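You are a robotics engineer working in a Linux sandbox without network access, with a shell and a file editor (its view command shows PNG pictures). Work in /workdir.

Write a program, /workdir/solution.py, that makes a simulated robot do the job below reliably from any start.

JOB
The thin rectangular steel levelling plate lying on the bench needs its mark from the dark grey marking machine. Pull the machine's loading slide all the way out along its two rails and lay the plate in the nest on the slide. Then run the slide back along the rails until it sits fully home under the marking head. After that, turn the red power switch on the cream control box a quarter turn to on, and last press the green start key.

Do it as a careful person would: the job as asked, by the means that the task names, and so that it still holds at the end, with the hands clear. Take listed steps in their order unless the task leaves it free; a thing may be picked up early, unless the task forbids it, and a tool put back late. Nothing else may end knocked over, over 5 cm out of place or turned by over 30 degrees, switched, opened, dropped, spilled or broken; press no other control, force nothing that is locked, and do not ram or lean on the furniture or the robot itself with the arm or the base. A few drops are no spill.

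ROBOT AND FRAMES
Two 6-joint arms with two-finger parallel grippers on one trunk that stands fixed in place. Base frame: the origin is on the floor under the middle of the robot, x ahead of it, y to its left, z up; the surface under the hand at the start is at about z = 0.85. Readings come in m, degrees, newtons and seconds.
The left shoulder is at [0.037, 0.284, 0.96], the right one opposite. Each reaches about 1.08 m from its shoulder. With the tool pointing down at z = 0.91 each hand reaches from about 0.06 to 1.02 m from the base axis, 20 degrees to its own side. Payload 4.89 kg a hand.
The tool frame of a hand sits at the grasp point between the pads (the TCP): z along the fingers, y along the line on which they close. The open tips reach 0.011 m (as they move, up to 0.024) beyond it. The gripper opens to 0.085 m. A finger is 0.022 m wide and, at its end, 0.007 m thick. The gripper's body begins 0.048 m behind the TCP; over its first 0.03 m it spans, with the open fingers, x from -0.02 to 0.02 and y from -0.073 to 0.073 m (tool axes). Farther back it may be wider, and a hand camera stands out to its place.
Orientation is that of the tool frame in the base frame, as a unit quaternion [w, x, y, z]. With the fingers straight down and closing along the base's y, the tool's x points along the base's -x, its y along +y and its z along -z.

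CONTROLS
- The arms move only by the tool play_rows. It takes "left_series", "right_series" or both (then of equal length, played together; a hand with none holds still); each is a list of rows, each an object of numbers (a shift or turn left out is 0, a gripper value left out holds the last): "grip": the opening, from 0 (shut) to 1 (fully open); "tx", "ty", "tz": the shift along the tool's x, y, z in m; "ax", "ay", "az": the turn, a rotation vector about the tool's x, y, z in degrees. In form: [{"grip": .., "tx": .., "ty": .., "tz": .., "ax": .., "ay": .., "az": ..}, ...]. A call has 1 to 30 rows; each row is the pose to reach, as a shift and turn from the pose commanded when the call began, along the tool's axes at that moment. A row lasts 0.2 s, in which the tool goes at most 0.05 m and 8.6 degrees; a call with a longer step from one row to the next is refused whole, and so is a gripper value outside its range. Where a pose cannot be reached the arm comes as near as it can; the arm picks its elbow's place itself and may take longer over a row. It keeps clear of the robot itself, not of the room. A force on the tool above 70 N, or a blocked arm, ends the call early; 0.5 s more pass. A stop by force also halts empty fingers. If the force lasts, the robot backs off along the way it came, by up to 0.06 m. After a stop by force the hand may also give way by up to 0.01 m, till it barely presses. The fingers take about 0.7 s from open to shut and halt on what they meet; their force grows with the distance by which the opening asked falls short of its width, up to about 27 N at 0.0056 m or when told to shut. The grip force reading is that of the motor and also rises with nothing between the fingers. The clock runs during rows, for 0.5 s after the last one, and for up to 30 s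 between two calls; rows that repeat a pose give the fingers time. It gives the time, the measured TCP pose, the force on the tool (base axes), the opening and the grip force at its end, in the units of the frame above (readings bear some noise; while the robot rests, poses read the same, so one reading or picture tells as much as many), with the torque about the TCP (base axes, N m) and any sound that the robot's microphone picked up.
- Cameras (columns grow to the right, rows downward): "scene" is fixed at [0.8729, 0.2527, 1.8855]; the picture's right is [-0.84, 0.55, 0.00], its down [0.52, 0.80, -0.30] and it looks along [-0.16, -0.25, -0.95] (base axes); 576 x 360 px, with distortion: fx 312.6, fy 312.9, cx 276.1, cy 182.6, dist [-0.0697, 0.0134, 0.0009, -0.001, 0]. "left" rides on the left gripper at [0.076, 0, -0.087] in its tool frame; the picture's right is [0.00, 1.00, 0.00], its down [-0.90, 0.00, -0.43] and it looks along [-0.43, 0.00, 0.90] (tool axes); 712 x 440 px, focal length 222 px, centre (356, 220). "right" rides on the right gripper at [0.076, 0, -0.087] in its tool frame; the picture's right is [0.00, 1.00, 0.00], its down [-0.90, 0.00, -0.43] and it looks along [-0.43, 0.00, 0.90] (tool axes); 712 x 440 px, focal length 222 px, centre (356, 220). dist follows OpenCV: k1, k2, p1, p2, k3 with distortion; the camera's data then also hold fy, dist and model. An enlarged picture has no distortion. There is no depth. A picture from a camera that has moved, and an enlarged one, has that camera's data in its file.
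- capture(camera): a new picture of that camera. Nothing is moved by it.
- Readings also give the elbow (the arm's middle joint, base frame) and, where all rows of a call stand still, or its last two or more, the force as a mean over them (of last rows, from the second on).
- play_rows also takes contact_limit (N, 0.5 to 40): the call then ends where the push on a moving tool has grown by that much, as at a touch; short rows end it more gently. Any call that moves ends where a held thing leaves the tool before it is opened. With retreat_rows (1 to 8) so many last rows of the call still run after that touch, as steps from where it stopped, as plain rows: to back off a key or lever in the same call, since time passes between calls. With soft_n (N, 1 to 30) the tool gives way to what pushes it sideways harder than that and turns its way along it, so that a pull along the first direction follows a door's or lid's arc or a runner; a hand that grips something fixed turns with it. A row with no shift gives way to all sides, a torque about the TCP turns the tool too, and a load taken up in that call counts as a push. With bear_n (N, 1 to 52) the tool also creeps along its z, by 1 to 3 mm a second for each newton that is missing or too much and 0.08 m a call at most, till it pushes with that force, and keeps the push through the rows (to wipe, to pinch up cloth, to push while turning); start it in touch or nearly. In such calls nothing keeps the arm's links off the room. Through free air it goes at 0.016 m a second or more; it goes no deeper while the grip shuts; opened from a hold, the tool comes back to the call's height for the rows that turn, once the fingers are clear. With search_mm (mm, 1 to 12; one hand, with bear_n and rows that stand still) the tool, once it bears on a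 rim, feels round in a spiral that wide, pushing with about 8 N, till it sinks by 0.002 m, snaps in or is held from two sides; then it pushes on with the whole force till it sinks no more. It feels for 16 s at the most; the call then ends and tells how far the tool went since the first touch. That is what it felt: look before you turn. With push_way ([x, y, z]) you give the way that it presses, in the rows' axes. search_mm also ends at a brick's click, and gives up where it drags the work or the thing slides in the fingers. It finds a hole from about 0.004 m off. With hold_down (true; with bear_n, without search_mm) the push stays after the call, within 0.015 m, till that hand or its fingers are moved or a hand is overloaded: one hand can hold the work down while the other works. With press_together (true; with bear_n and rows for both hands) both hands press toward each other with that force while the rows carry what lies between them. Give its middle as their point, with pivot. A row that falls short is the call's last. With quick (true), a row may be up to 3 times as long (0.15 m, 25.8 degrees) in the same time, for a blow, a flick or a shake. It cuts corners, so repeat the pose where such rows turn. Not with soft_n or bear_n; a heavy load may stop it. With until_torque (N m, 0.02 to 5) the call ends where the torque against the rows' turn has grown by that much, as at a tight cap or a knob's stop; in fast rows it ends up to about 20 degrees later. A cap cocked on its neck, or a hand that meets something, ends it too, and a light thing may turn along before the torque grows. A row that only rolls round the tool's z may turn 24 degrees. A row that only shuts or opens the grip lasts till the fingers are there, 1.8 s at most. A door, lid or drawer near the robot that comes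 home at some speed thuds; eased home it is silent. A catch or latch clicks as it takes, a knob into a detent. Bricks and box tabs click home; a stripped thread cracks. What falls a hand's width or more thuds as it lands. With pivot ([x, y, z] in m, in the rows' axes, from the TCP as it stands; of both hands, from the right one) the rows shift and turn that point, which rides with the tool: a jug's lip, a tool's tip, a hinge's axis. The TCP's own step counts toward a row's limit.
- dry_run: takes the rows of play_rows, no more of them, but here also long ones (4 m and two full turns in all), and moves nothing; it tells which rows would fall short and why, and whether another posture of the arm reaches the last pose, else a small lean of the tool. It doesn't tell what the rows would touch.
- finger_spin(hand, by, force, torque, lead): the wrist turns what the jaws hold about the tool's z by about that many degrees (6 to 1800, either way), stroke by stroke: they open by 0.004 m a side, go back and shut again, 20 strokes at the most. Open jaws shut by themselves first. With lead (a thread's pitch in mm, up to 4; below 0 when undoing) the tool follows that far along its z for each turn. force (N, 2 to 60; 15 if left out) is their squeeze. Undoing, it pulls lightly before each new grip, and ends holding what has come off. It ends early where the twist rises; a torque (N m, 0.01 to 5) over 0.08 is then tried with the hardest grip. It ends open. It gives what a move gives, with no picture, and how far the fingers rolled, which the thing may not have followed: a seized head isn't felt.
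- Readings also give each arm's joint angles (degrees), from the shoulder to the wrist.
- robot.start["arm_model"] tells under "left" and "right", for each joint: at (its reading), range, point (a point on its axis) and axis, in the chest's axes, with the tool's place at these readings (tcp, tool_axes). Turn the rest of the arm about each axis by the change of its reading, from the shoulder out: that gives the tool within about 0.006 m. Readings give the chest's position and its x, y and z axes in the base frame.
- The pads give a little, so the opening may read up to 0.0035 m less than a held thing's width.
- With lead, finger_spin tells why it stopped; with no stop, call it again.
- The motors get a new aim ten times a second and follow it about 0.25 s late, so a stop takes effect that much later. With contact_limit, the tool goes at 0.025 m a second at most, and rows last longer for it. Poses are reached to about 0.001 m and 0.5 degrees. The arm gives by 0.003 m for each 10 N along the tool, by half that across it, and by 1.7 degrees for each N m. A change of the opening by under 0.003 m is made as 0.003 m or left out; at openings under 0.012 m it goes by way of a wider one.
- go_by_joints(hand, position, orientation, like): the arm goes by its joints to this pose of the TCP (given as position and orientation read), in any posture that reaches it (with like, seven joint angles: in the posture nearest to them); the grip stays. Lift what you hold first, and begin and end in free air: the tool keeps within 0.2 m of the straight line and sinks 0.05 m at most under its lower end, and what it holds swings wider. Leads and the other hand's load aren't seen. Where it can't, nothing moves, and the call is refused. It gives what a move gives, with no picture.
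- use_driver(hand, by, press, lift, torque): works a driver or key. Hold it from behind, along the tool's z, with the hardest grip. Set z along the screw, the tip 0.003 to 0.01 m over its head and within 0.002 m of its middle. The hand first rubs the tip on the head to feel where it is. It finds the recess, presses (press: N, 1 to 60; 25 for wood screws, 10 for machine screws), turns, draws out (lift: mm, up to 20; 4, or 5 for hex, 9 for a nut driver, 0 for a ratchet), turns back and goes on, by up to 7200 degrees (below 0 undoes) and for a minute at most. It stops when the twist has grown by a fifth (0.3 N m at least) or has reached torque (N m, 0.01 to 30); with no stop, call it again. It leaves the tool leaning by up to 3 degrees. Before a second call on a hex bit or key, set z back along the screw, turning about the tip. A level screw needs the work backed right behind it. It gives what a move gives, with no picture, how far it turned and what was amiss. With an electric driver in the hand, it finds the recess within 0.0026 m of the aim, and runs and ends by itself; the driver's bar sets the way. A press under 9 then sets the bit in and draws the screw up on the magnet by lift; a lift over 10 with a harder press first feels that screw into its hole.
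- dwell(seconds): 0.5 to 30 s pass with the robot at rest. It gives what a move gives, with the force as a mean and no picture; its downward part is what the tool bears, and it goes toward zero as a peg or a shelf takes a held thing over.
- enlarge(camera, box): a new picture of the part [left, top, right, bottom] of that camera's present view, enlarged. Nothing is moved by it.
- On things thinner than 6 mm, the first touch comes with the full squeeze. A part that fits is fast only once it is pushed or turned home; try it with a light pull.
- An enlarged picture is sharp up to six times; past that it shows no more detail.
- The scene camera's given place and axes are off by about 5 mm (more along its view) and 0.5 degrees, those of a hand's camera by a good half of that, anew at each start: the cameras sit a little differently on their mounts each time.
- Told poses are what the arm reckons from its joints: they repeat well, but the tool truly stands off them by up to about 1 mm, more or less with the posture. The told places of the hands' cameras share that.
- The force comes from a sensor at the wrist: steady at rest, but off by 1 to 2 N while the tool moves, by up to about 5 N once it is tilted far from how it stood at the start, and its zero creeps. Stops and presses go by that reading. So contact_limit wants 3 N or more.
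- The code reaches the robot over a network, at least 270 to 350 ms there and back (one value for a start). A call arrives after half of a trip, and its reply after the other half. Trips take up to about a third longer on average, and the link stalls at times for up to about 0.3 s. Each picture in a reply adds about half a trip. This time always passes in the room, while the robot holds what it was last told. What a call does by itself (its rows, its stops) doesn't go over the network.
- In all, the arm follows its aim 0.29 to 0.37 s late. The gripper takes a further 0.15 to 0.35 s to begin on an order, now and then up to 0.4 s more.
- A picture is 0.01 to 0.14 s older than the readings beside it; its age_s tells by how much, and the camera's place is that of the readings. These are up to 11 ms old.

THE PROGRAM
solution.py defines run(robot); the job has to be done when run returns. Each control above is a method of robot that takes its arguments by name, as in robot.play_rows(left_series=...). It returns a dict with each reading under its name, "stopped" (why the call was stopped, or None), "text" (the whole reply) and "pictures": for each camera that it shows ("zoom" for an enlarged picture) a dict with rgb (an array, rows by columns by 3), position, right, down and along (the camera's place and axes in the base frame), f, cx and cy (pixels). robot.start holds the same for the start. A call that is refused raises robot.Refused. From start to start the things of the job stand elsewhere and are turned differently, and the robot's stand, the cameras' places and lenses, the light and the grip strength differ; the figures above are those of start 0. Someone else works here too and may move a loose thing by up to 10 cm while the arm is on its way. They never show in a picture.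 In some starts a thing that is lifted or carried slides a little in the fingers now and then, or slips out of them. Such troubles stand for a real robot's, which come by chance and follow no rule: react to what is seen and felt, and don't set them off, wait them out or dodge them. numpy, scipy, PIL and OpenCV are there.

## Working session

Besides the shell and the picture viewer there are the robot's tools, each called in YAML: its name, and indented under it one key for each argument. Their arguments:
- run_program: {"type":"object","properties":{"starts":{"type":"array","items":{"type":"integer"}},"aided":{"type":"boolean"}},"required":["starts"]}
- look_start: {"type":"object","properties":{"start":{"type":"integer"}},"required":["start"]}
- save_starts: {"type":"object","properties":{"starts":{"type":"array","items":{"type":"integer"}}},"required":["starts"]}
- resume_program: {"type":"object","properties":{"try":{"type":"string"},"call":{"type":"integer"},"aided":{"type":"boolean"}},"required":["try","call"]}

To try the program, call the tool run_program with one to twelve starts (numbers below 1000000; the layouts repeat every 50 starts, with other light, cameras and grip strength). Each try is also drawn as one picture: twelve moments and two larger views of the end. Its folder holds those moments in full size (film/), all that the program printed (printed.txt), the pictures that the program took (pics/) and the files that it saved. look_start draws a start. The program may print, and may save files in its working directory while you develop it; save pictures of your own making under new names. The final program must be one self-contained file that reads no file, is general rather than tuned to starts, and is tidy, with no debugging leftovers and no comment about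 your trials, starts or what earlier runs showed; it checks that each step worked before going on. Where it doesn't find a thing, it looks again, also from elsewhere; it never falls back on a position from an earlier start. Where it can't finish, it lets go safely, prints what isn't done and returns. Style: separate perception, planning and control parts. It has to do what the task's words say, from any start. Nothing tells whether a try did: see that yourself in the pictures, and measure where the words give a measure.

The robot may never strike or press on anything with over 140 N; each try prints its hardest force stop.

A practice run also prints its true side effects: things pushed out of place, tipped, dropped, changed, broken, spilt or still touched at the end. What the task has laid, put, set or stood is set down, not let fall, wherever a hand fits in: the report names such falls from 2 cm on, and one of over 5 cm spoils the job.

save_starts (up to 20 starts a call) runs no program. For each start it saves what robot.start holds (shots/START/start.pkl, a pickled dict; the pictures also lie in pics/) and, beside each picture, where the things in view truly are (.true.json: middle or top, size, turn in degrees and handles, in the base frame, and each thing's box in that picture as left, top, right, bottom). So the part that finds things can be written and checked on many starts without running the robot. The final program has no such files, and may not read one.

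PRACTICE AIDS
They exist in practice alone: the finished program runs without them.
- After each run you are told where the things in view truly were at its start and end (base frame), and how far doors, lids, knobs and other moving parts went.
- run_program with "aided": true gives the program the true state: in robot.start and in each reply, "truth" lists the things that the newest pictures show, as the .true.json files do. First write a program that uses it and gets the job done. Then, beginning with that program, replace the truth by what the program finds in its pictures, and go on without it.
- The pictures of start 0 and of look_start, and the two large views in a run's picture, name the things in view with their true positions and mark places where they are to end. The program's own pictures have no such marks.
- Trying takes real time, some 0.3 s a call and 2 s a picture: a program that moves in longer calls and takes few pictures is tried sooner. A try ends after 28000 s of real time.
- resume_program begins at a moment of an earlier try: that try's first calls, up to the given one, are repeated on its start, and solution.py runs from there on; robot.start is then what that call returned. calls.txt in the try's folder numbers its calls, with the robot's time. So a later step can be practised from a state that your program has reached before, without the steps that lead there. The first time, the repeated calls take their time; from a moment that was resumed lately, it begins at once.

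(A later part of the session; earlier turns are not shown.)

```bash
cd /workdir; ls; ls runs | tail -30; wc -l src/*.py; cat dev/build.sh; cat dev/brief.sh
```

```text
dev
pics
runs
shots
solution.py
src
start0
003_start17
004_start17
005_start17
006_start17
007_start9
008_start17
009_start17
010_start17
011_start0
011_start1
011_start2
011_start3
011_start6
011_start8
012_start1
012_start10
012_start11
012_start4
012_start6
012_start7
012_start8
012_start9
  150 src/a_head.py
  396 src/b_perception.py
  381 src/c_planning.py
  552 src/d_control.py
 1479 total
#!/bin/bash
cd /workdir
python3 - "$1" <<'P'
import glob,sys
s='\n\n\n'.join(open(f).read().strip('\n') for f in sorted(glob.glob('src/[a-d]_*.py')))+'\n'
if sys.argv[1]!='final': s+=open('dev/footer.py').read()
open('solution.py','w').write(s); compile(s,'solution.py','exec'); print(s.count('\n'),'lines')
P
#!/bin/bash
# brief log: only pictures, perception results, stops
grep -vE '^\s*(>assign|assign ->|\[[0-9]+\] [0-9.]+ [lr] [0-9]+r  )|look_at_nest|check_slide ->|read_panel ->' /workdir/runs/$1/trace.txt | sed -E 's/stopped in row ([0-9]+).*/STOP\1/; s/ T\[[^]]*\]//; s/ cpu [0-9.]+//; s/^ +//' | cut -c1-190
```

```bash
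cd /workdir; cat src/a_head.py src/b_perception.py
```

```text
"""Load the levelling plate into the dot-peen marker and start the marking.

The job: pull the slide out, lay the plate in its nest, run the slide home, turn the power
switch on, press the start key.

The file has four parts: the shapes of the things, perception, planning and control.
Lengths are in metres and angles in degrees. A pose is a 4 x 4 matrix, in the base frame
unless something else is said.
"""
from collections import namedtuple
from itertools import islice, pairwise, product

import cv2
import numpy as np
from scipy.ndimage import map_coordinates
from scipy.spatial.transform import Rotation

X, Y, Z = np.eye(3)


class Failure(Exception):
    """A step could not be done."""


def unit(vector):
    vector = np.asarray(vector, float)
    return vector / np.linalg.norm(vector, axis=-1, keepdims=True)


def make_pose(position=(0, 0, 0), rotation=np.eye(3)):
    pose = np.eye(4)
    pose[:3, :3], pose[:3, 3] = rotation, position
    return pose


def shift(x=0.0, y=0.0, z=0.0):
    return make_pose((x, y, z))


def turn(axis, angle):
    return make_pose(rotation=Rotation.from_rotvec(unit(axis) * angle, degrees=True).as_matrix())


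def from_twist(twist):
    """The pose that a shift and a rotation vector (six numbers) describe."""
    return make_pose(twist[:3], Rotation.from_rotvec(twist[3:], degrees=True).as_matrix())


def twist_between(start, end):
    """Shift and rotation vector from one pose to another, in the axes of the first."""
    step = np.linalg.inv(start) @ end
    return np.r_[step[:3, 3], Rotation.from_matrix(step[:3, :3]).as_rotvec(degrees=True)]


def transform(pose, points):
    return np.asarray(points, float) @ pose[:3, :3].T + pose[:3, 3]


def place_of(pose):
    return pose[:3, 3]


def heading_of(pose):
    return np.degrees(np.arctan2(pose[1, 0], pose[0, 0]))


def levelled(pose, height):
    """The pose laid flat at a height, with its place and heading kept."""
    return shift(*place_of(pose)[:2], height) @ turn(Z, heading_of(pose))


def around(pose, half_x, half_y, half_z=0.0):
    """The corners of a box around the origin of a pose."""
    return transform(pose, list(product((-half_x, half_x), (-half_y, half_y), (-half_z, half_z))))


def distance(pose, other):
    return np.linalg.norm(place_of(pose) - place_of(other))


# ======================================================================================
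# Shapes of the things
# ======================================================================================
# The machine frame has its origin on the bench top under the marking head; x runs along
# the rails away from the head, y towards the control box and z up.

BENCH_HEIGHT = 0.85
BENCH_FRONT, BENCH_END = 0.417, 0.42

PLATE_LENGTH, PLATE_WIDTH, PLATE_THICKNESS = 0.100, 0.050, 0.003
HOLE_OFFSET, HOLE_RADIUS = 0.025, 0.0088

SLIDE_TRAVEL = 0.170
NEST_HEIGHT = 0.050
FENCE_HEIGHT = 0.003
FENCES = ((0.024, 0.0317, -0.0342, 0.0342), (-0.0317, -0.024, -0.0342, 0.0342),
          (-0.0192, 0.0192, 0.054, 0.0616), (-0.0192, 0.0192, -0.0616, -0.054))
# The plate is a little wider than the room between the long fences. Laid off the middle by
# this much, it comes down on the nest's floor along one of them and leans on the other.
SEAT_OFFSET = 0.002
HANDLE = np.array([0.079, 0.0, 0.050])
RAIL_END, RAIL_INNER, RAIL_OUTER, RAIL_HEIGHT = 0.190, 0.047, 0.056, 0.037

# The panel frame is parallel to the machine frame and lies where the switch's axis meets
# the front of the control box. Seen from the front, switch angles count clockwise from up.
PANEL_IN_MACHINE = shift(0.0705, 0.190, 0.066)
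PANEL_FRONT = make_pose(rotation=np.column_stack([Y, Z, X]))
LABEL_SIDE = 0.070
WING_FOOT, WING_TOP = 0.010, 0.0265
SWITCH_OFF, SWITCH_ON = -45.0, 45.0
KEY_FACE = np.array([0.012, 0.140, 0.004])
KEY_RADIUS, KEY_TRAVEL = 0.012, 0.005
DISPLAY = (0.035, 0.105, 0.059, 0.077)

# Room to keep out of, as boxes (x from, x to, y from, y to, z from, z to).
FIXTURES = {
    "bench": (-0.3, BENCH_FRONT, -2.0, BENCH_END, -BENCH_HEIGHT, 0.0),
    "wall": (-1.0, -0.29, -2.0, 2.0, -BENCH_HEIGHT, 2.0),
    "base": (-0.2, 0.115, -0.11, 0.11, -0.1, 0.022),
    "left rail": (-0.065, RAIL_END + 0.003, -RAIL_OUTER, -RAIL_INNER, 0.006, RAIL_HEIGHT),
    "right rail": (-0.065, RAIL_END + 0.003, RAIL_INNER, RAIL_OUTER, 0.006, RAIL_HEIGHT),
    "column": (-0.2, -0.05, -0.045, 0.045, 0.0, 0.18),
    "head": (-0.2, 0.05, -0.06, 0.06, 0.17, 0.33),
    "stylus": (-0.008, 0.008, -0.008, 0.008, 0.095, 0.18),
    "control box": (-0.08, 0.072, 0.145, 0.375, -0.1, 0.17),
    "switch": (0.07, 0.096, 0.176, 0.204, 0.052, 0.080),
    "dial": (0.07, 0.096, 0.246, 0.274, 0.052, 0.080),
    "key": (0.07, 0.084, 0.315, 0.345, 0.055, 0.085),
    "feet of the other machines": (-0.3, 0.125, -2.0, -0.372, -0.1, 0.03),
    "fronts of the other machines": (-0.3, 0.105, -2.0, -0.54, 0.0, 0.2),
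    "other machines": (-0.3, 0.07, -2.0, -0.36, 0.0, 0.55),
    "stock for the other machines": (0.0, BENCH_FRONT, -2.0, -0.66, 0.0, 0.08),
}
SLIDE_PARTS = {
    "table": (-0.039, 0.041, -0.069, 0.069, 0.036, NEST_HEIGHT + FENCE_HEIGHT),
    "lip": (0.041, 0.050, -0.046, 0.046, 0.028, 0.063),
    "handle": (0.050, 0.086, -0.041, 0.041, 0.043, 0.057),
}
POST_RADIUS, POST_HEIGHT = 0.011, 0.060  # the copper electrodes that stand about

FULL_OPENING = 0.085
FINGER_HALF_WIDTH = 0.011


def tip_reach(opening):
    """How far the finger tips reach beyond the TCP; they swing forward as they close."""
    crank = 0.037 - (FULL_OPENING - opening) / 2
    return np.sqrt(0.0575 ** 2 - crank ** 2) - 0.033


# ======================================================================================
# Perception
# ======================================================================================

class View:
    """One picture with its camera. `correction` undoes the error of the camera's mount."""

    def __init__(self, picture, correction=np.eye(4)):
        axes = np.column_stack([picture[name] for name in ("right", "down", "along")])
        self.told = make_pose(picture["position"], Rotation.from_matrix(axes).as_matrix())
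        self.pose = self.told @ correction
        self.focal = np.array([picture["f"], picture.get("fy") or picture["f"]])
        self.centre = np.array([picture["cx"], picture["cy"]]) - 0.5
        self.lens = np.zeros(5) if picture.get("dist") is None else np.array(picture["dist"])
        self.rgb = cv2.GaussianBlur(np.asarray(picture["rgb"], np.float32), (0, 0), 0.7)
        self.grey = self.rgb.mean(axis=2)
        self.size = np.array(self.grey.shape[::-1])

    def project(self, points, pose=None):
        """Pixels (column, row) of points, seen from the camera's pose or from another."""
        local = transform(np.linalg.inv(self.pose if pose is None else pose), points)
        depth = np.maximum(local[..., 2], 1e-4)
        x, y = (np.clip(local[..., i] / depth, -3, 3) for i in (0, 1))
        k1, k2, p1, p2, k3 = self.lens
        r2 = np.minimum(x * x + y * y, 2.0)
        radial = 1 + r2 * (k1 + r2 * (k2 + r2 * k3))
        bent = np.stack([x * radial + 2 * p1 * x * y + p2 * (r2 + 2 * x * x),
                         y * radial + 2 * p2 * x * y + p1 * (r2 + 2 * y * y)], axis=-1)
        return bent * self.focal + self.centre

    def contains(self, pixels):
        return np.all((pixels >= 1) & (pixels <= self.size - 2), axis=-1)

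    def box_around(self, points, pose=None):
        """The part of the picture to enlarge so that it shows the points."""
        pixels = self.project(points, pose)
        low, high = pixels.min(axis=0), pixels.max(axis=0)
        extent = self.size * np.clip(np.max((high - low) / self.size), 1 / 6, 1)
        corner = np.clip((low + high - extent) / 2, 0, self.size - extent)
        return [int(value) for value in np.r_[corner, corner + extent]]

    def flatten(self, image, plane, us, vs):
        """Resample an image on a grid in the xy plane of a pose; NaN outside the picture."""
        grid = np.stack(np.broadcast_arrays(us[None, :], vs[:, None], 0.0), axis=-1)
        pixels = self.project(transform(plane, grid)).astype(np.float32)
        patch = cv2.remap(image.astype(np.float32), pixels, None, cv2.INTER_LINEAR)
        patch[~self.contains(pixels)] = np.nan
        return patch

    def tint(self, colour):
        """How much of a colour each pixel has, in grey levels."""
        red, green, blue = np.moveaxis(self.rgb, 2, 0)
        return {"yellow": np.minimum(red, green) - blue,
                "green": green - np.maximum(red, blue),
                "red": red - np.maximum(green, blue)}[colour]


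# An edge is a row of points with a direction along it and one towards its brighter side.
Edge = namedtuple("Edge", "points along bright")
Match = namedtuple("Match", "pose support")


def line(start, end, bright, spacing=0.003):
    start, end = np.array(start, float), np.array(end, float)
    count = max(3, int(np.linalg.norm(end - start) / spacing))
    points = start + np.linspace(0.08, 0.92, count)[:, None] * (end - start)
    return Edge(points, np.tile(unit(end - start), (count, 1)), np.tile(bright, (count, 1)))


def rectangle(x0, x1, y0, y1, z, bright_inside, spacing=0.003):
    sign = 1 if bright_inside else -1
    return [line((x0, y0, z), (x1, y0, z), sign * Y, spacing),
            line((x0, y1, z), (x1, y1, z), -sign * Y, spacing),
            line((x0, y0, z), (x0, y1, z), sign * X, spacing),
            line((x1, y0, z), (x1, y1, z), -sign * X, spacing)]


def circle(centre, radius, count=20):
    angles = np.linspace(0, 2 * np.pi, count, endpoint=False)
    outward = np.column_stack([np.cos(angles), np.sin(angles), 0 * angles])
    return Edge(centre + radius * outward, np.cross(Z, outward), outward)


def moved(edges, pose):
    axes = pose[:3, :3].T
    return [Edge(transform(pose, edge.points), edge.along @ axes, edge.bright @ axes)
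            for edge in edges]


def search_flat(view, edges, origin, half_size, headings, cell, signed, faint):
    """Try an outline at every place and heading in a level window.

    Gives the best score at each place, the heading it was reached at, and the places
    themselves in the frame of `origin`.
    """
    pad = int(max(np.linalg.norm(e.points[:, :2], axis=1).max() for e in edges) / cell) + 2
    counts = [int(half / cell) for half in half_size]
    us, vs = (np.arange(-n - pad, n + pad + 1) * cell for n in counts)
    columns, rows = (2 * n + 1 for n in counts)
    pixel = np.linalg.norm(place_of(view.pose) - place_of(origin)) / view.focal[0]
    image = cv2.GaussianBlur(np.log(view.grey + 15), (0, 0), max(0.3, 0.5 * cell / pixel))
    slopes = {}
    for height in {edge.points[0, 2] for edge in edges}:
        dv, du = np.gradient(view.flatten(image, origin @ shift(z=height), us, vs))
        slopes[height] = np.nan_to_num(np.array([du, dv]) / (np.hypot(du, dv) + faint))

    best = np.full((rows, columns), -np.inf, np.float32)
    best_heading = np.zeros_like(best)
    for heading in headings:
        total = np.zeros_like(best)
        for edge, turned in zip(edges, moved(edges, turn(Z, heading))):
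            du, dv = slopes[edge.points[0, 2]]
            nx, ny = (float(value) for value in turned.bright[0, :2])
            across = du * nx + dv * ny
            response = (across if signed else np.abs(across)) - 0.5 * np.abs(du * ny - dv * nx)
            along = np.zeros_like(best)
            for i, j in np.rint(turned.points[:, :2] / cell).astype(int) + pad:
                along += response[j:j + rows, i:i + columns]
            total += np.sqrt(np.maximum(along / len(edge.points), 0))
        better = total > best
        best[better], best_heading[better] = total[better], heading
    return best / len(edges), best_heading, us[pad:-pad], vs[pad:-pad]


def candidates(view, edges, origin, half_size, headings, cell, signed=True, faint=0.025):
    """The likeliest level poses of an outline, best first."""
    score, heading, us, vs = search_flat(view, edges, origin, half_size, headings, cell, signed, faint)
    gap = 4
    found = []
    for _ in range(5):
        row, column = np.unravel_index(np.argmax(score), score.shape)
        if score[row, column] <= 0:
            break
        found.append(origin @ shift(us[column], vs[row]) @ turn(Z, heading[row, column]))
        score[max(0, row - gap):row + gap + 1, max(0, column - gap):column + gap + 1] = 0
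    return found


def nearest_edges(view, image, pixels, normals, reach, signed):
    """Offset along each normal to the clearest edge within reach, and its contrast."""
    offsets = np.arange(-np.ceil(reach) - 2, np.ceil(reach) + 2.1, 0.5)
    sideways = normals[:, ::-1] * [1, -1]
    probes = (pixels[:, None, None] + offsets[None, :, None, None] * normals[:, None, None]
              + np.arange(-2, 3)[None, None, :, None] * sideways[:, None, None])
    profile = map_coordinates(image, [probes[..., 1], probes[..., 0]], order=1, mode="nearest")
    profile = profile.mean(axis=2)
    step = profile[:, 4:] - profile[:, :-4]
    step, offsets = (step if signed else np.abs(step)), offsets[2:-2]
    left, middle, right = step[:, :-2], step[:, 1:-1], step[:, 2:]
    peaks = np.where((middle >= left) & (middle > right), np.maximum(middle, 0), 0)
    nearness = np.exp(-0.7 * (offsets[1:-1] / reach) ** 2)
    pick = np.arange(len(pixels)), np.argmax(np.sqrt(peaks) * nearness, axis=1)
    bend = np.maximum(2 * middle[pick] - left[pick] - right[pick], 1e-6)
    refinement = np.clip(0.25 * (right[pick] - left[pick]) / bend, -0.25, 0.25)
    return offsets[1:-1][pick[1]] + refinement, peaks[pick] * view.contains(pixels)


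def fit_outline(view, edges, start, freedom, reach, image=None, signed=True, faint=3.0):
    """Move an outline from `start` until it lies on edges of the picture.

    `freedom` is the uncertainty of the start: three shifts and three turns in its own axes.
    The support of the match is, for each edge, the share of it that was really seen.
    """
    image = view.grey if image is None else image
    points, along, bright = (np.concatenate(parts) for parts in zip(*edges))
    freedom = np.array(freedom, float)
    amounts = np.zeros(6)

    def pixels_of(local, amounts):
        return view.project(transform(start @ from_twist(amounts * freedom), local))

    for share in (1, 1, 0.6, 0.35, 0.2, 0.1, 0.1):
        pixels = pixels_of(points, amounts)
        normals = unit(pixels_of(points + 1e-4 * along, amounts) - pixels + 1e-12)
        normals = normals[:, ::-1] * [1, -1]
        scale = np.sum(normals * (pixels_of(points + 1e-4 * bright, amounts) - pixels), axis=1)
        normals *= np.sign(scale)[:, None]
        per_metre = np.median(np.abs(scale)) / 1e-4
        window = np.clip(share * reach * per_metre, 3, 80)
        offsets, contrast = nearest_edges(view, image, pixels, normals, window, signed)
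        jacobian = np.column_stack([
            np.sum(normals * (pixels_of(points, amounts + 0.01 * step) - pixels), axis=1) / 0.01
            for step in np.eye(6)])
        change = np.zeros(6)
        for spread in np.array([1, 0.5, 0.25, 0.2]) * window:
            misfit = offsets - jacobian @ change
            weights = 0.3 * contrast / (contrast + 2 * faint) / (1 + (misfit / spread) ** 2) ** 2
            normal_matrix = jacobian.T @ (weights[:, None] * jacobian) + np.eye(6)
            change = np.linalg.solve(normal_matrix, jacobian.T @ (weights * offsets) - amounts)
        amounts += change
    tolerance = max(0.8, 0.0006 * per_metre)
    seen = (np.abs(offsets - jacobian @ change) < tolerance) & (contrast > faint)
    ends = np.cumsum([len(edge.points) for edge in edges])[:-1]
    support = np.array([part.mean() for part in np.split(seen, ends)])
    return Match(start @ from_twist(amounts * freedom), support)


def calibrate_mount(view, mount):
    """The correction of a hand camera, from its own open fingers against a plain ground."""
    half, tip = FULL_OPENING / 2, tip_reach(FULL_OPENING)
    far = -FINGER_HALF_WIDTH
    edges = []
    for side in (1, -1):
        edges += [line((far, side * half, tip - 0.032), (far, side * half, tip - 0.004), -X, 0.001),
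                  line((-0.007, side * half, tip), (0.007, side * half, tip), Z, 0.0007)]
    match = fit_outline(view, moved(edges, np.linalg.inv(mount)), view.told,
                        (0.003, 0.003, 0.004, 0.25, 0.25, 0.25), 0.011, faint=6.0)
    if match.support.min() < 0.6:
        return None
    return np.linalg.inv(match.pose) @ view.told


def fence_edges(view, nest):
    """The outline of the nest's black fences, but for the sides that the plate may cover."""
    eye = transform(np.linalg.inv(nest), place_of(view.pose))
    edges = []
    for fence in FENCES:
        for side in rectangle(*fence, 0.0, False):
            first, last, bright = side.points[0], side.points[-1], side.bright[0]
            if bright[0] * first[0] < 0:
                continue
            lift = FENCE_HEIGHT / 2 * Z * (bright @ (eye - first) < 0)
            edges.append(line(first + lift, last + lift, bright, np.linalg.norm(last - first) / 10.5))
    return edges


def nest_candidates(view):
    """Where in a wide view the nest may be, with the rails running out from under it."""
    fences = [rectangle(*fence, 0.001, False, 0.008) for fence in FENCES]
    edges = fences[0][2:] + fences[1][2:] + fences[2][:2] + fences[3][:2]
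    height = RAIL_HEIGHT - NEST_HEIGHT
    for side, (across, bright) in product((1, -1), ((RAIL_INNER, Y), (RAIL_OUTER, -Y))):
        edges.append(line((0.055, side * across, height), (0.125, side * across, height),
                          side * bright, 0.008))
    origin = shift(0.8, 0.0, BENCH_HEIGHT + NEST_HEIGHT)
    return candidates(view, edges, origin, (0.5, 0.7), np.arange(0, 360, 4), 0.0025)


def locate_nest(view, guess, half_size, enough=0.65):
    """The pose of the nest in a window around a guess, or None."""
    edges = fence_edges(view, guess)
    rough = candidates(view, edges, guess, half_size, np.arange(-4, 5, 2), 0.001, faint=0.2)
    matches = [fit_outline(view, edges, pose, (0.002, 0.002, 0.003, 0.1, 0.1, 1.5), 0.002, faint=12.0)
               for pose in rough]
    best = max(matches, key=lambda match: match.support.mean(), default=None)
    return best.pose if best and best.support.mean() > enough else None


LYING_FLAT = (0.004, 0.004, 0.0015, 0.2, 0.2, 3)


def plate_edges(spacing=0.003):
    """The outline of the plate's upper face; the plate's x runs along its length."""
    x, y = PLATE_LENGTH / 2, PLATE_WIDTH / 2
    return rectangle(-x, x, -y, y, 0.0, True, spacing)


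def fit_plate(view, guess, freedom, reach):
    """Fit the four sides and the hole, which may be at either end."""
    matches = [fit_outline(view, plate_edges(0.004) + [circle(end * HOLE_OFFSET * X, HOLE_RADIUS)],
                           guess, freedom, reach, signed=False)
               for end in (1, -1)]
    return max(matches, key=lambda match: match.support[-1])


def best_plate(matches, hole=0.55):
    """The pose of the best match that has enough of the hole, or None if none is good."""
    best = max((match for match in matches if match.support[-1] >= hole),
               key=lambda match: match.support.mean(), default=None)
    return best.pose if best and best.support.mean() > 0.72 else None


def locate_plate(view, origin, half_size, cell, hole=0.55):
    """The upper face of the plate, lying flat in a level window around `origin`; or None."""
    rough = candidates(view, plate_edges(3 * cell), origin, half_size, np.arange(0, 180, 4),
                       cell, signed=False)
    return best_plate((fit_plate(view, pose, LYING_FLAT, 2.5 * cell) for pose in rough), hole)


def confirm_plate(view, expected):
    """The plate where it is expected to lie flat, even if a part is hidden; or None."""
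    match = fit_outline(view, plate_edges(0.002), expected, LYING_FLAT, 0.004, signed=False)
    return match.pose if match.support.mean() > 0.65 else None


def locate_plate_on_slide(view, nest):
    """The plate on the slide, or None. Likeliest, it has one long side up on a long fence."""
    origin = nest @ shift(z=PLATE_THICKNESS + FENCE_HEIGHT / 2)
    slope = np.degrees(FENCE_HEIGHT / PLATE_WIDTH)
    seated = best_plate(
        fit_plate(view, origin @ shift(side * SEAT_OFFSET, along) @ turn(Y, -side * slope) @ turn(Z, 90),
                  (0.002, 0.001, 0.0007, 0.7, 0.3, 1), 0.002)
        for side, along in product((1, -1), (0, 0.0025, -0.0025)))
    if seated is not None:
        return seated
    rough = candidates(view, plate_edges(), origin, (0.04, 0.075), np.arange(0, 180, 3),
                       0.001, signed=False)
    return best_plate(fit_plate(view, pose @ turn(X, roll), (0.003, 0.003, 0.0015, 2, 2, 2), 0.002)
                      for pose, roll in product(rough, (0, slope, -slope)))


def nest_is_loaded(view, nest):
    """Whether a low view from the front shows the plate's side beyond both ends of the fence."""
    x = SEAT_OFFSET + PLATE_WIDTH / 2
    edges = [line((x, end * 0.037, z), (x, end * 0.046, z), Z, 0.001)
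             for end, z in product((1, -1), (FENCE_HEIGHT, FENCE_HEIGHT + PLATE_THICKNESS))]
    match = fit_outline(view, edges, nest, (0.0015, 0, 0.0005, 0, 0, 0.5), 0.0015, signed=False, faint=5.0)
    return match.support.mean() > 0.4


def locate_held_plate(view, guess):
    """The plate between the fingers, where it may have slid lengthwise or pitched; or None."""
    freedom = (0.005, 0.001, 0.001, 0.3, 4, 0.7)
    return best_plate(fit_plate(view, guess @ shift(x=slid) @ turn(Y, pitch), freedom, 0.004)
                      for slid, pitch in product((0, 0.007, -0.007), (0, 10, -10)))


def locate_posts(view, machine):
    """Where copper electrodes stand on the bench (machine frame)."""
    red, green, blue = np.moveaxis(view.rgb, 2, 0)
    copper = np.uint8((red - green > 0.10 * (red + 20)) & (red - blue > 0.16 * (red + 20))
                      & (green > 0.35 * red) & (green - blue < 1.2 * (red - green) + 10))
    cell = 0.003
    xs, ys = np.arange(0.06, BENCH_FRONT - POST_RADIUS, cell), np.arange(-0.7, BENCH_END, cell)
    free_bench = (xs[None, :] > 0.13) | (ys[:, None] < -0.15)
    posts = []
    while len(posts) < 8:
        layers = [np.nan_to_num(view.flatten(copper, machine @ shift(z=height), xs, ys))
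                  for height in np.linspace(0.005, 0.045, 5)]
        score = cv2.GaussianBlur(np.mean(layers, axis=0), (0, 0), 0.006 / cell) * free_bench
        row, column = np.unravel_index(np.argmax(score), score.shape)
        if score[row, column] < 0.3:
            break
        posts.append(np.array([xs[column], ys[row]]))
        middle = machine @ shift(*posts[-1], POST_HEIGHT / 2)
        outline = view.project(around(middle, 1.5 * POST_RADIUS, 1.5 * POST_RADIUS, 0.6 * POST_HEIGHT))
        cv2.fillConvexPoly(copper, cv2.convexHull(np.int32(outline)), 0)
    return posts


def locate_panel(view, guess):
    """The pose of the panel, from the yellow label around the switch; or None."""
    half = LABEL_SIDE / 2
    edges = moved(rectangle(-half, half, -half, half, 0.0, True, 0.002), PANEL_FRONT)
    yellow = view.tint("yellow")
    grid = np.arange(-0.06, 0.06, 0.001)
    patch = np.nan_to_num(view.flatten(yellow, guess @ PANEL_FRONT, grid, grid))
    rows, columns = np.nonzero(patch > max(0.4 * patch.max(), 15))
    if len(rows) < 1000:
        return None
    middle = [grid[np.percentile(index, (2, 98)).astype(int)].mean() for index in (columns, rows)]
    match = fit_outline(view, edges, guess @ shift(0, *middle), (0.005, 0.003, 0.003, 0.1, 0.1, 0.3),
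                        0.004, image=yellow, faint=8.0)
    return match.pose if match.support.min() > 0.5 else None


def switch_angle(view, panel):
    """Where the white pointer on the red switch points, or None."""
    cell = 0.0002
    grid = np.arange(-0.013, 0.013, cell)
    plane = panel @ PANEL_FRONT @ shift(z=WING_TOP)
    white = np.nan_to_num(view.flatten(view.rgb.min(axis=2), plane, grid, grid))
    count, labels = cv2.connectedComponents(np.uint8(white > (np.median(white) + white.max()) / 2))
    for label in range(1, count):
        rows, columns = np.nonzero(labels == label)
        points = np.column_stack([grid[columns], grid[rows]])
        if not 8e-6 < len(points) * cell ** 2 < 45e-6:
            continue
        middle = points.mean(axis=0)
        lengthwise = np.linalg.svd(points - middle, full_matrices=False)[2][0]
        outward = lengthwise @ middle
        if 0.004 < abs(outward) < 0.009 and abs(outward) > 0.9 * np.linalg.norm(middle):
            return np.degrees(np.arctan2(*lengthwise * np.sign(outward)))
    return None


def locate_key(view, panel):
    """The middle of the green key's face in the panel frame, or None."""
    cell = 0.0005
    grid = np.arange(-0.025, 0.025, cell)
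    plane = panel @ shift(*KEY_FACE) @ PANEL_FRONT @ shift(z=-0.003)
    green = np.nan_to_num(view.flatten(view.tint("green"), plane, grid, grid))
    rows, columns = np.nonzero(green > max(0.5 * green.max(), 12))
    if not 0.5 < len(rows) * cell ** 2 / (np.pi * KEY_RADIUS ** 2) < 1.8:
        return None
    return KEY_FACE + (0, grid[columns].mean(), grid[rows].mean())


def display_is_lit(view, panel):
    left, right, bottom, top = DISPLAY
    green = view.flatten(view.rgb[..., 1], panel @ PANEL_FRONT,
                         np.arange(left, right, 0.001), np.arange(bottom, top, 0.001))
    dark, light = np.percentile(np.nan_to_num(green), (20, 90))
    return light - dark > 70
```

```bash
cd /workdir; cat src/c_planning.py
```

```text
# ======================================================================================
# Planning
# ======================================================================================

class Arm:
    """The kinematics of an arm with its elbow up. The right arm mirrors the left one."""

    SHOULDER = np.array([0.06, 0.42, 0.96])
    UPPER_ARM, FOREARM, WRIST_OFFSET, WRIST_LINK, TOOL = 0.425, 0.392, 0.134, 0.100, 0.2423
    LOWEST = np.array([-160, -85, 18, -55, 25, -168])
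    HIGHEST = np.array([160, 100, 155, 260, 155, 168])

    def __init__(self, side):
        self.mirror = np.array([1, 1 if side == "left" else -1, 1])

    @staticmethod
    def plane(swing):
        """Directions outward and sideways of the plane in which the arm bends."""
        return np.cos(swing) * X - np.sin(swing) * Y, np.sin(swing) * X + np.cos(swing) * Y

    @np.errstate(invalid="ignore")
    def solve(self, poses):
        """Six joint angles for each tool pose; NaN where it is out of reach."""
        def dot(a, b):
            return np.sum(a * b, axis=1, keepdims=True)

        x, z, tcp = (np.asarray(poses)[:, :3, i] * self.mirror for i in (0, 2, 3))
        ahead, left, up = np.hsplit(tcp - self.TOOL * z - self.SHOULDER, 3)
        radius = np.sqrt(ahead ** 2 + left ** 2 - self.WRIST_OFFSET ** 2)
        swing = -np.arctan2(left, ahead) - np.arctan2(self.WRIST_OFFSET, radius)
        outward, sideways = self.plane(swing)
        pitch = np.arctan2(-dot(z, Z), dot(z, outward))
        link = np.sin(pitch) * outward + np.cos(pitch) * Z
        radius, up = radius - self.WRIST_LINK * np.sin(pitch), up - self.WRIST_LINK * np.cos(pitch)
        a, b = self.UPPER_ARM, self.FOREARM
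        elbow = np.arccos((radius ** 2 + up ** 2 - a * a - b * b) / (2 * a * b))
        shoulder = np.arctan2(radius, up) - np.arctan2(b * np.sin(elbow), a + b * np.cos(elbow))
        roll = np.arctan2(dot(x, np.cross(z, link)), -dot(x, link))
        return np.degrees(np.hstack([swing, shoulder, elbow, shoulder + elbow - pitch + np.pi / 2,
                                     np.arccos(-dot(z, sideways)), roll]))

    def place(self, joints):
        """The tool poses at these joint angles, and the centres of spheres around the links."""
        def bearing(angle):
            return np.sin(angle) * outward + np.cos(angle) * Z

        swing, shoulder, elbow, bend, yaw, roll = np.hsplit(np.radians(joints), 6)
        outward, sideways = self.plane(swing)
        pitch = shoulder + elbow - bend + np.pi / 2
        upper, fore = self.UPPER_ARM * bearing(shoulder), self.FOREARM * bearing(shoulder + elbow)
        link, offset = bearing(pitch), -self.WRIST_OFFSET * sideways
        z = np.sin(yaw) * bearing(pitch + np.pi / 2) - np.cos(yaw) * sideways
        x = np.sin(roll) * np.cross(z, link) - np.cos(roll) * link
        wrist = self.SHOULDER + upper + fore + offset
        tcp = wrist + self.WRIST_LINK * link + self.TOOL * z

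        poses = np.tile(np.eye(4), (len(joints), 1, 1))
        x, z, tcp = x * self.mirror, z * self.mirror, tcp * self.mirror
        poses[:, :3] = np.stack([x, np.cross(z, x), z, tcp], axis=2)
        centres = [self.SHOULDER + share * upper + offset for share in (0.6, 0.8, 1)]
        centres += [self.SHOULDER + upper + share * fore for share in np.linspace(0, 1, 6)]
        centres += [wrist - offset / 2, wrist - 0.02 * link, wrist + 0.04 * link]
        return poses, np.stack(centres, axis=1) * self.mirror

    def within_limits(self, joints):
        return np.all((joints >= self.LOWEST) & (joints <= self.HIGHEST))


LINK_RADIUS = 0.062


def finger_spheres(opening):
    """Spheres (x, y, z, radius) around the fingers, in the tool frame."""
    half, tip = opening / 2, tip_reach(opening)
    sections = ((0.0035, 0.0035, 0.008), (0.005, 0.012, 0.006), (0.009, 0.025, 0.004),
                (0.013, 0.042, 0.002))
    return np.array([(x, side * (half + radius), tip - back, radius)
                     for radius, back, spread in sections
                     for side, x in product((1, -1), (-spread, 0, spread))])


def body_spheres(opening):
    """Spheres around the gripper's body, the camera and the wrist, in the tool frame."""
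    knuckles = [(0, side * y, z, radius) for side in (1, -1) for y, z, radius in
                ((0.3 * opening + 0.028, -0.058, 0.023), (0.045, -0.085, 0.03))]
    shaft = [(0, 0, -back, 0.05) for back in (0.095, 0.13, 0.165, 0.2)]
    return np.array(knuckles + shaft + [(0, 0, -0.255, LINK_RADIUS), (0.084, 0, -0.104, 0.036)])


def plate_spheres(pose):
    """Spheres along the rim of the plate, whose upper face has this pose."""
    radius = PLATE_THICKNESS / 2
    rim = np.concatenate([edge.points for edge in plate_edges(0.007)]) - radius * Z
    corners = [(x * PLATE_LENGTH, y * PLATE_WIDTH, -radius) for x, y in product((-0.5, 0.5), repeat=2)]
    centres = transform(pose, np.vstack([rim, corners]))
    return np.column_stack([centres, np.full(len(centres), radius)])


class Room:
    """What stands in the way, as boxes in the machine frame."""

    def __init__(self, machine, travel, posts):
        self.machine, self.travel, self.posts = machine, travel, posts
        self.boxes = dict(FIXTURES)
        for name, box in SLIDE_PARTS.items():
            self.boxes[name] = np.add(box, (travel, travel, 0, 0, 0, 0))
        half = POST_RADIUS + 0.005
        for number, (x, y) in enumerate(posts):
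            self.boxes[f"post {number}"] = (x - half, x + half, y - half, y + half, 0, POST_HEIGHT)

    @property
    def nest(self):
        return self.machine @ shift(self.travel, 0, NEST_HEIGHT)

    def with_slide_at(self, travel):
        return Room(self.machine, travel, self.posts)

    def gap(self, centres, radii, without=()):
        """The least gap between any of the spheres and any box."""
        boxes = np.array([box for name, box in self.boxes.items() if name not in without])
        local = transform(np.linalg.inv(self.machine), centres)[..., None, :]
        outside = np.maximum(np.maximum(boxes[:, ::2] - local, local - boxes[:, 1::2]), 0)
        return np.min(np.sqrt(np.sum(outside ** 2, axis=-1).min(axis=-1)) - radii)

    def gap_along(self, poses, spheres, without=()):
        """The least gap of spheres that ride along with the poses."""
        centres = np.einsum("nij,sj->nsi", poses[:, :3, :3], spheres[:, :3]) + poses[:, None, :3, 3]
        return self.gap(centres, spheres[:, 3], without)


DEGREES_PER_METRE = 150  # a path may turn by this much in place of going a metre


def effort(start, end):
    twist = twist_between(start, end)
    return max(np.linalg.norm(twist[:3]), np.linalg.norm(twist[3:]) / DEGREES_PER_METRE)


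def straight(start, end, stride):
    """Poses along a straight line, both ends included."""
    shares = np.linspace(0, 1, int(effort(start, end) / stride) + 2)
    twist = twist_between(start, end)
    steps = np.tile(np.eye(4), (len(shares), 1, 1))
    steps[:, :3, :3] = Rotation.from_rotvec(np.outer(shares, twist[3:]), degrees=True).as_matrix()
    steps[:, :3, 3] = np.outer(shares, twist[:3])
    return start @ steps


def sweep(arm, start, end, stride):
    """The poses that the tool passes as the joints go evenly from one set of angles to another."""
    samples = arm.place(np.linspace(start, end, 9))[0]
    longest = max(effort(*pair) for pair in pairwise(samples))
    return arm.place(np.linspace(start, end, int(8.5 * longest / stride) + 2))[0]


def pointing(point, azimuth=0.0, lean=0.0, roll=0.0):
    """The tool at a point with its fingers down and its wrist leaning towards `azimuth`.

    Without roll, the camera is on that side too.
    """
    return shift(*point) @ turn(Z, azimuth) @ turn(Y, lean) @ turn(X, 180) @ turn(Z, roll)


def by_tip(opening, corner=0.0):
    """From the end of the fingers, or one of its corners (+1 or -1 along x), to the TCP."""
    return shift(-corner * FINGER_HALF_WIDTH, 0, -tip_reach(opening))


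def raised(pose, height):
    return shift(z=height) @ pose


# A stroke is a row of tool poses joined by straight lines. It begins in free air; only the
# fingers may come near the things named in `touching`.
Stroke = namedtuple("Stroke", "poses opening touching", defaults=(FULL_OPENING, ()))

WORK_GAP, TRANSIT_GAP = 0.003, 0.02
HANDLE_OPENING, SWITCH_OPENING, DRAG_OPENING = 0.024, 0.024, 0.016
PICK_OPENINGS, RELEASE_OPENING = (0.070, 0.062), 0.056
PICK_HOVER, CARRY_HEIGHT, PLACE_HOVER = 0.05, 0.015, 0.012
ON_SLIDE = ("table", "lip")


def seat_in(nest, side=1):
    """The plate's upper face as it is let go over the nest, level on top of the fences."""
    return nest @ shift(side * SEAT_OFFSET, 0, FENCE_HEIGHT + PLATE_THICKNESS) @ turn(Z, 90)


def is_seated(plate, nest, slack=0.0):
    across, along, _ = np.abs(transform(np.linalg.inv(nest), place_of(plate)))
    turned = abs((heading_of(plate) - heading_of(nest)) % 180 - 90)
    return 0.0011 - slack < across < 0.004 + slack and along < 0.0032 + slack and turned < 2


def nearest_seat(plate, nest):
    """The seat that the plate can slide to: at the front fence only if it has dropped in there."""
    across = transform(np.linalg.inv(nest), place_of(plate))[0]
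    seat = levelled(seat_in(nest, -1 if across < -0.001 else 1), place_of(plate)[2])
    return min(both_ways(seat), key=lambda face: effort(face, plate))


def is_on_bench(plate):
    return place_of(plate)[2] < BENCH_HEIGHT + NEST_HEIGHT / 2


def both_ways(plate):
    return plate, plate @ turn(Z, 180)


class Planner:
    """Finds motions of one arm from the pose it has now. Gives None where there is none."""

    def __init__(self, arm, room, pose):
        self.arm, self.room, self.pose = arm, room, pose
        self.joints = arm.solve([pose])[0]

    def clearance(self, poses, opening, touching=()):
        joints = self.arm.solve(poses)
        if np.isnan(joints).any() or np.any(np.abs(np.diff(joints, axis=0)) > 30):
            return -np.inf
        return min(self.room.gap(self.arm.place(joints)[1], LINK_RADIUS),
                   self.room.gap_along(poses, body_spheres(opening)),
                   self.room.gap_along(poses, finger_spheres(opening), touching))

    def allows(self, stroke, gap=WORK_GAP):
        if not self.arm.within_limits(self.arm.solve(stroke.poses)):
            return False
        legs = [straight(*pair, 0.008) for pair in pairwise(stroke.poses)]
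        path = np.concatenate([stroke.poses[:1], *legs])
        return self.clearance(path, stroke.opening, stroke.touching) > gap

    def joint_travel(self, stroke):
        return np.nan_to_num(np.abs(self.arm.solve(stroke.poses[:1]) - self.joints).max(), nan=999)

    def choose(self, groups, gap=WORK_GAP):
        """From the first group that has a possible stroke, the one that is nearest to hand."""
        strokes = (stroke for group in groups for stroke in sorted(group, key=self.joint_travel))
        return next((stroke for stroke in strokes if self.allows(stroke, gap)), None)

    def route(self, goal, opening, stride):
        """Legs of a way through free air; where need be the arm rises or folds on the way."""
        start, end = self.joints, self.arm.solve([goal])[0]
        gap = min(TRANSIT_GAP, *(self.clearance(pose[None], opening) for pose in (self.pose, goal)))
        rise, fold = np.array([0, -1, 0, -1, 0, 0]), np.array([0, -0.7, 1, 0.3, 0, 0])
        for up, back in sorted(product((0, 4, 8, 15, 25, 35), (0, 8, 20, 35)), key=sum):
            first, last = (np.clip(joints + up * rise + back * fold, Arm.LOWEST, Arm.HIGHEST)
                           for joints in (start, end))
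            for via in ([first], [last], [first, last]) if up + back else ([],):
                legs = list(pairwise([start, *via, end]))
                if all(self.clearance(sweep(self.arm, *leg, 0.012), opening) > gap - 0.001
                       for leg in legs):
                    return [sweep(self.arm, *leg, stride) for leg in legs]
        return None

    def viewpoint(self, frame, azimuths, leans, standoff):
        """A pose with the origin of a frame in front of the open fingers."""
        return self.choose(([Stroke([frame @ pointing((0, 0, 0), azimuth, lean) @ shift(z=-standoff)])
                             for azimuth in azimuths] for lean in leans), TRANSIT_GAP)

    def move_slide(self, travel):
        """Come down on the handle with a finger behind its bar, take it along, and leave."""
        def stroke(lean, roll):
            first, last = (self.room.machine @ shift(x=x) @ pointing(HANDLE, 0, lean, roll)
                           @ shift(z=-0.012) for x in (self.room.travel, travel))
            above = shift(z=-0.05)
            return Stroke([first @ above, first, last, last @ above], HANDLE_OPENING, tuple(SLIDE_PARTS))

        return self.choose([stroke(lean, 90), stroke(lean, -90)] for lean in (28, 36, 20, 45))

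    def place(self, hold, nest):
        """Bring down the plate, which has the pose `hold` in the tool frame, into the nest."""
        poses = [seat @ np.linalg.inv(hold) for seat in both_ways(seat_in(nest))]
        strokes = [Stroke([raised(pose, PLACE_HOVER), pose, raised(pose, PICK_HOVER)],
                          RELEASE_OPENING, ON_SLIDE) for pose in poses]
        return [stroke for stroke in sorted(strokes, key=self.joint_travel) if self.allows(stroke)]

    def grasps(self):
        """The most upright ways to take the plate across its width that let it reach the nest."""
        for lean in (0, 12, 24):
            grasps = [pointing((offset, 0, -PLATE_THICKNESS), 0, tilt)
                      @ by_tip(PLATE_WIDTH, np.sign(tilt))
                      for offset, tilt in product((0, 0.012, -0.012), sorted({lean, -lean}))]
            grasps = [grasp for grasp in grasps if self.place(np.linalg.inv(grasp), self.room.nest)]
            if grasps:
                return grasps
        return []

    def pick(self, plate, grasps=None, gap=WORK_GAP):
        """Come down over the plate with a finger at each long side, so that it can be carried."""
        for grasp, opening in product(grasps or self.grasps(), PICK_OPENINGS):
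            strokes = [Stroke([raised(face @ grasp, PICK_HOVER), face @ grasp], opening, ("bench",))
                       for face in both_ways(plate)]
            for stroke in sorted(strokes, key=self.joint_travel):
                holder = Planner(self.arm, self.room, stroke.poses[1])
                if self.allows(stroke, gap) and holder.carry(np.linalg.inv(grasp)):
                    return stroke
        return None

    def carry(self, hold):
        """A way for the held plate to just over the nest, low over the bench where that is free."""
        nest, lifted = self.room.nest, raised(self.pose, CARRY_HEIGHT)
        low = place_of(lifted @ hold)[2] - place_of(nest)[2]
        high = POST_HEIGHT + 0.02 - NEST_HEIGHT
        near_side = np.sign(transform(np.linalg.inv(nest), place_of(lifted))[1]) or 1
        goals = [stroke.poses[0] for stroke in self.place(hold, nest)]

        def station(goal, x, y, z):
            return shift(*transform(nest, (x, y, z)) - place_of(goal @ hold)) @ goal

        ways = []
        if low < 0:
            for side, corner, goal in product((near_side, -near_side), (0, 0.14), goals):
                gate = (0, side * 0.14)
                level = place_of(goal @ hold)[2] - place_of(nest)[2]
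                ways.append([lifted, station(goal, corner, gate[1], low), station(goal, *gate, low),
                             station(goal, *gate, level), goal])
        ways += [[raised(lifted, max(high - low, 0)), station(goal, 0, 0, high), goal] for goal in goals]
        for way in ways:
            path = np.concatenate([straight(*pair, 0.008) for pair in pairwise(way)])
            if (self.allows(Stroke(way, PLATE_WIDTH, ON_SLIDE[1:]))
                    and self.room.gap_along(path, plate_spheres(hold)) > WORK_GAP):
                return way
        return None

    def shove(self, plate, target):
        """Press the finger tips on the plate and slide it to another level pose."""
        touching = ("bench",) if is_on_bench(plate) else ON_SLIDE
        motion = target @ np.linalg.inv(plate)

        def stroke(offset, azimuth, lean):
            first = plate @ pointing((offset, 0, 0), azimuth, lean) @ by_tip(DRAG_OPENING, np.sign(lean))
            last = motion @ first
            return Stroke([raised(first, PICK_HOVER), first, last, raised(last, PICK_HOVER)],
                          DRAG_OPENING, touching)

        return self.choose([stroke(offset, azimuth, lean) for azimuth in range(0, 360, 30)]
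                           for offset, lean in product((0, 0.012, -0.012, 0.04, -0.04), (0, 20, 35, 48)))

    def drag_clear(self, plate, picker):
        """The shortest drag over the bench to a place where the planner `picker` can pick it."""
        grasps = picker.grasps()[:1]
        if not grasps:
            return None
        rim = plate_spheres(np.eye(4))
        rails = ("bench", "left rail", "right rail")
        room_now = self.room.gap_along(plate[None], rim, rails)
        for length, bearing in product(np.arange(0.03, 0.31, 0.03), np.radians(range(0, 360, 20))):
            target = shift(length * np.cos(bearing), length * np.sin(bearing)) @ plate
            x, y, _ = transform(np.linalg.inv(self.room.machine), place_of(target))
            spare = shift(*0.015 * unit(place_of(plate) - place_of(target))) @ target
            if (x < BENCH_FRONT - 0.045 and y < BENCH_END - 0.045
                    and picker.pick(target, grasps, 0.012) and picker.pick(spare, grasps)
                    and self.room.gap_along(straight(plate, target, 0.008), rim, rails)
                    > min(0.006, room_now - 0.001)):
                stroke = self.shove(plate, target)
                if stroke:
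                    return stroke
        return None

    def turn_switch(self, panel, angle):
        """Take the switch's wing with the corners of the fingers and roll about its axis."""
        def stroke(lean):
            grasp = pointing((WING_FOOT + 0.003, 0, 0), 0, lean) @ by_tip(SWITCH_OPENING, -1)
            end = SWITCH_ON + 3
            arc = [panel @ turn(-X, step) @ grasp
                   for step in np.linspace(angle, end, int(abs(end - angle) / 4) + 2)]
            away = shift(*0.04 * panel[:3, 0])
            return Stroke([away @ arc[0], *arc, away @ arc[-1]], SWITCH_OPENING, ("switch",))

        return self.choose([stroke(lean)] for lean in (45, 52, 38))

    def press_key(self, panel, key):
        """Push the key in with a corner of the shut fingers."""
        def stroke(lean, roll):
            touch = turn(X, roll) @ pointing((0, 0, 0), 0, lean) @ by_tip(0, -1)
            return Stroke([panel @ shift(*key + depth * X) @ touch for depth in (0.04, 0.008, -KEY_TRAVEL)],
                          0.0, ("key", "control box"))

        return self.choose([stroke(lean, roll)] for roll, lean in product((0, 25, -25), (45, 55, 35)))
```

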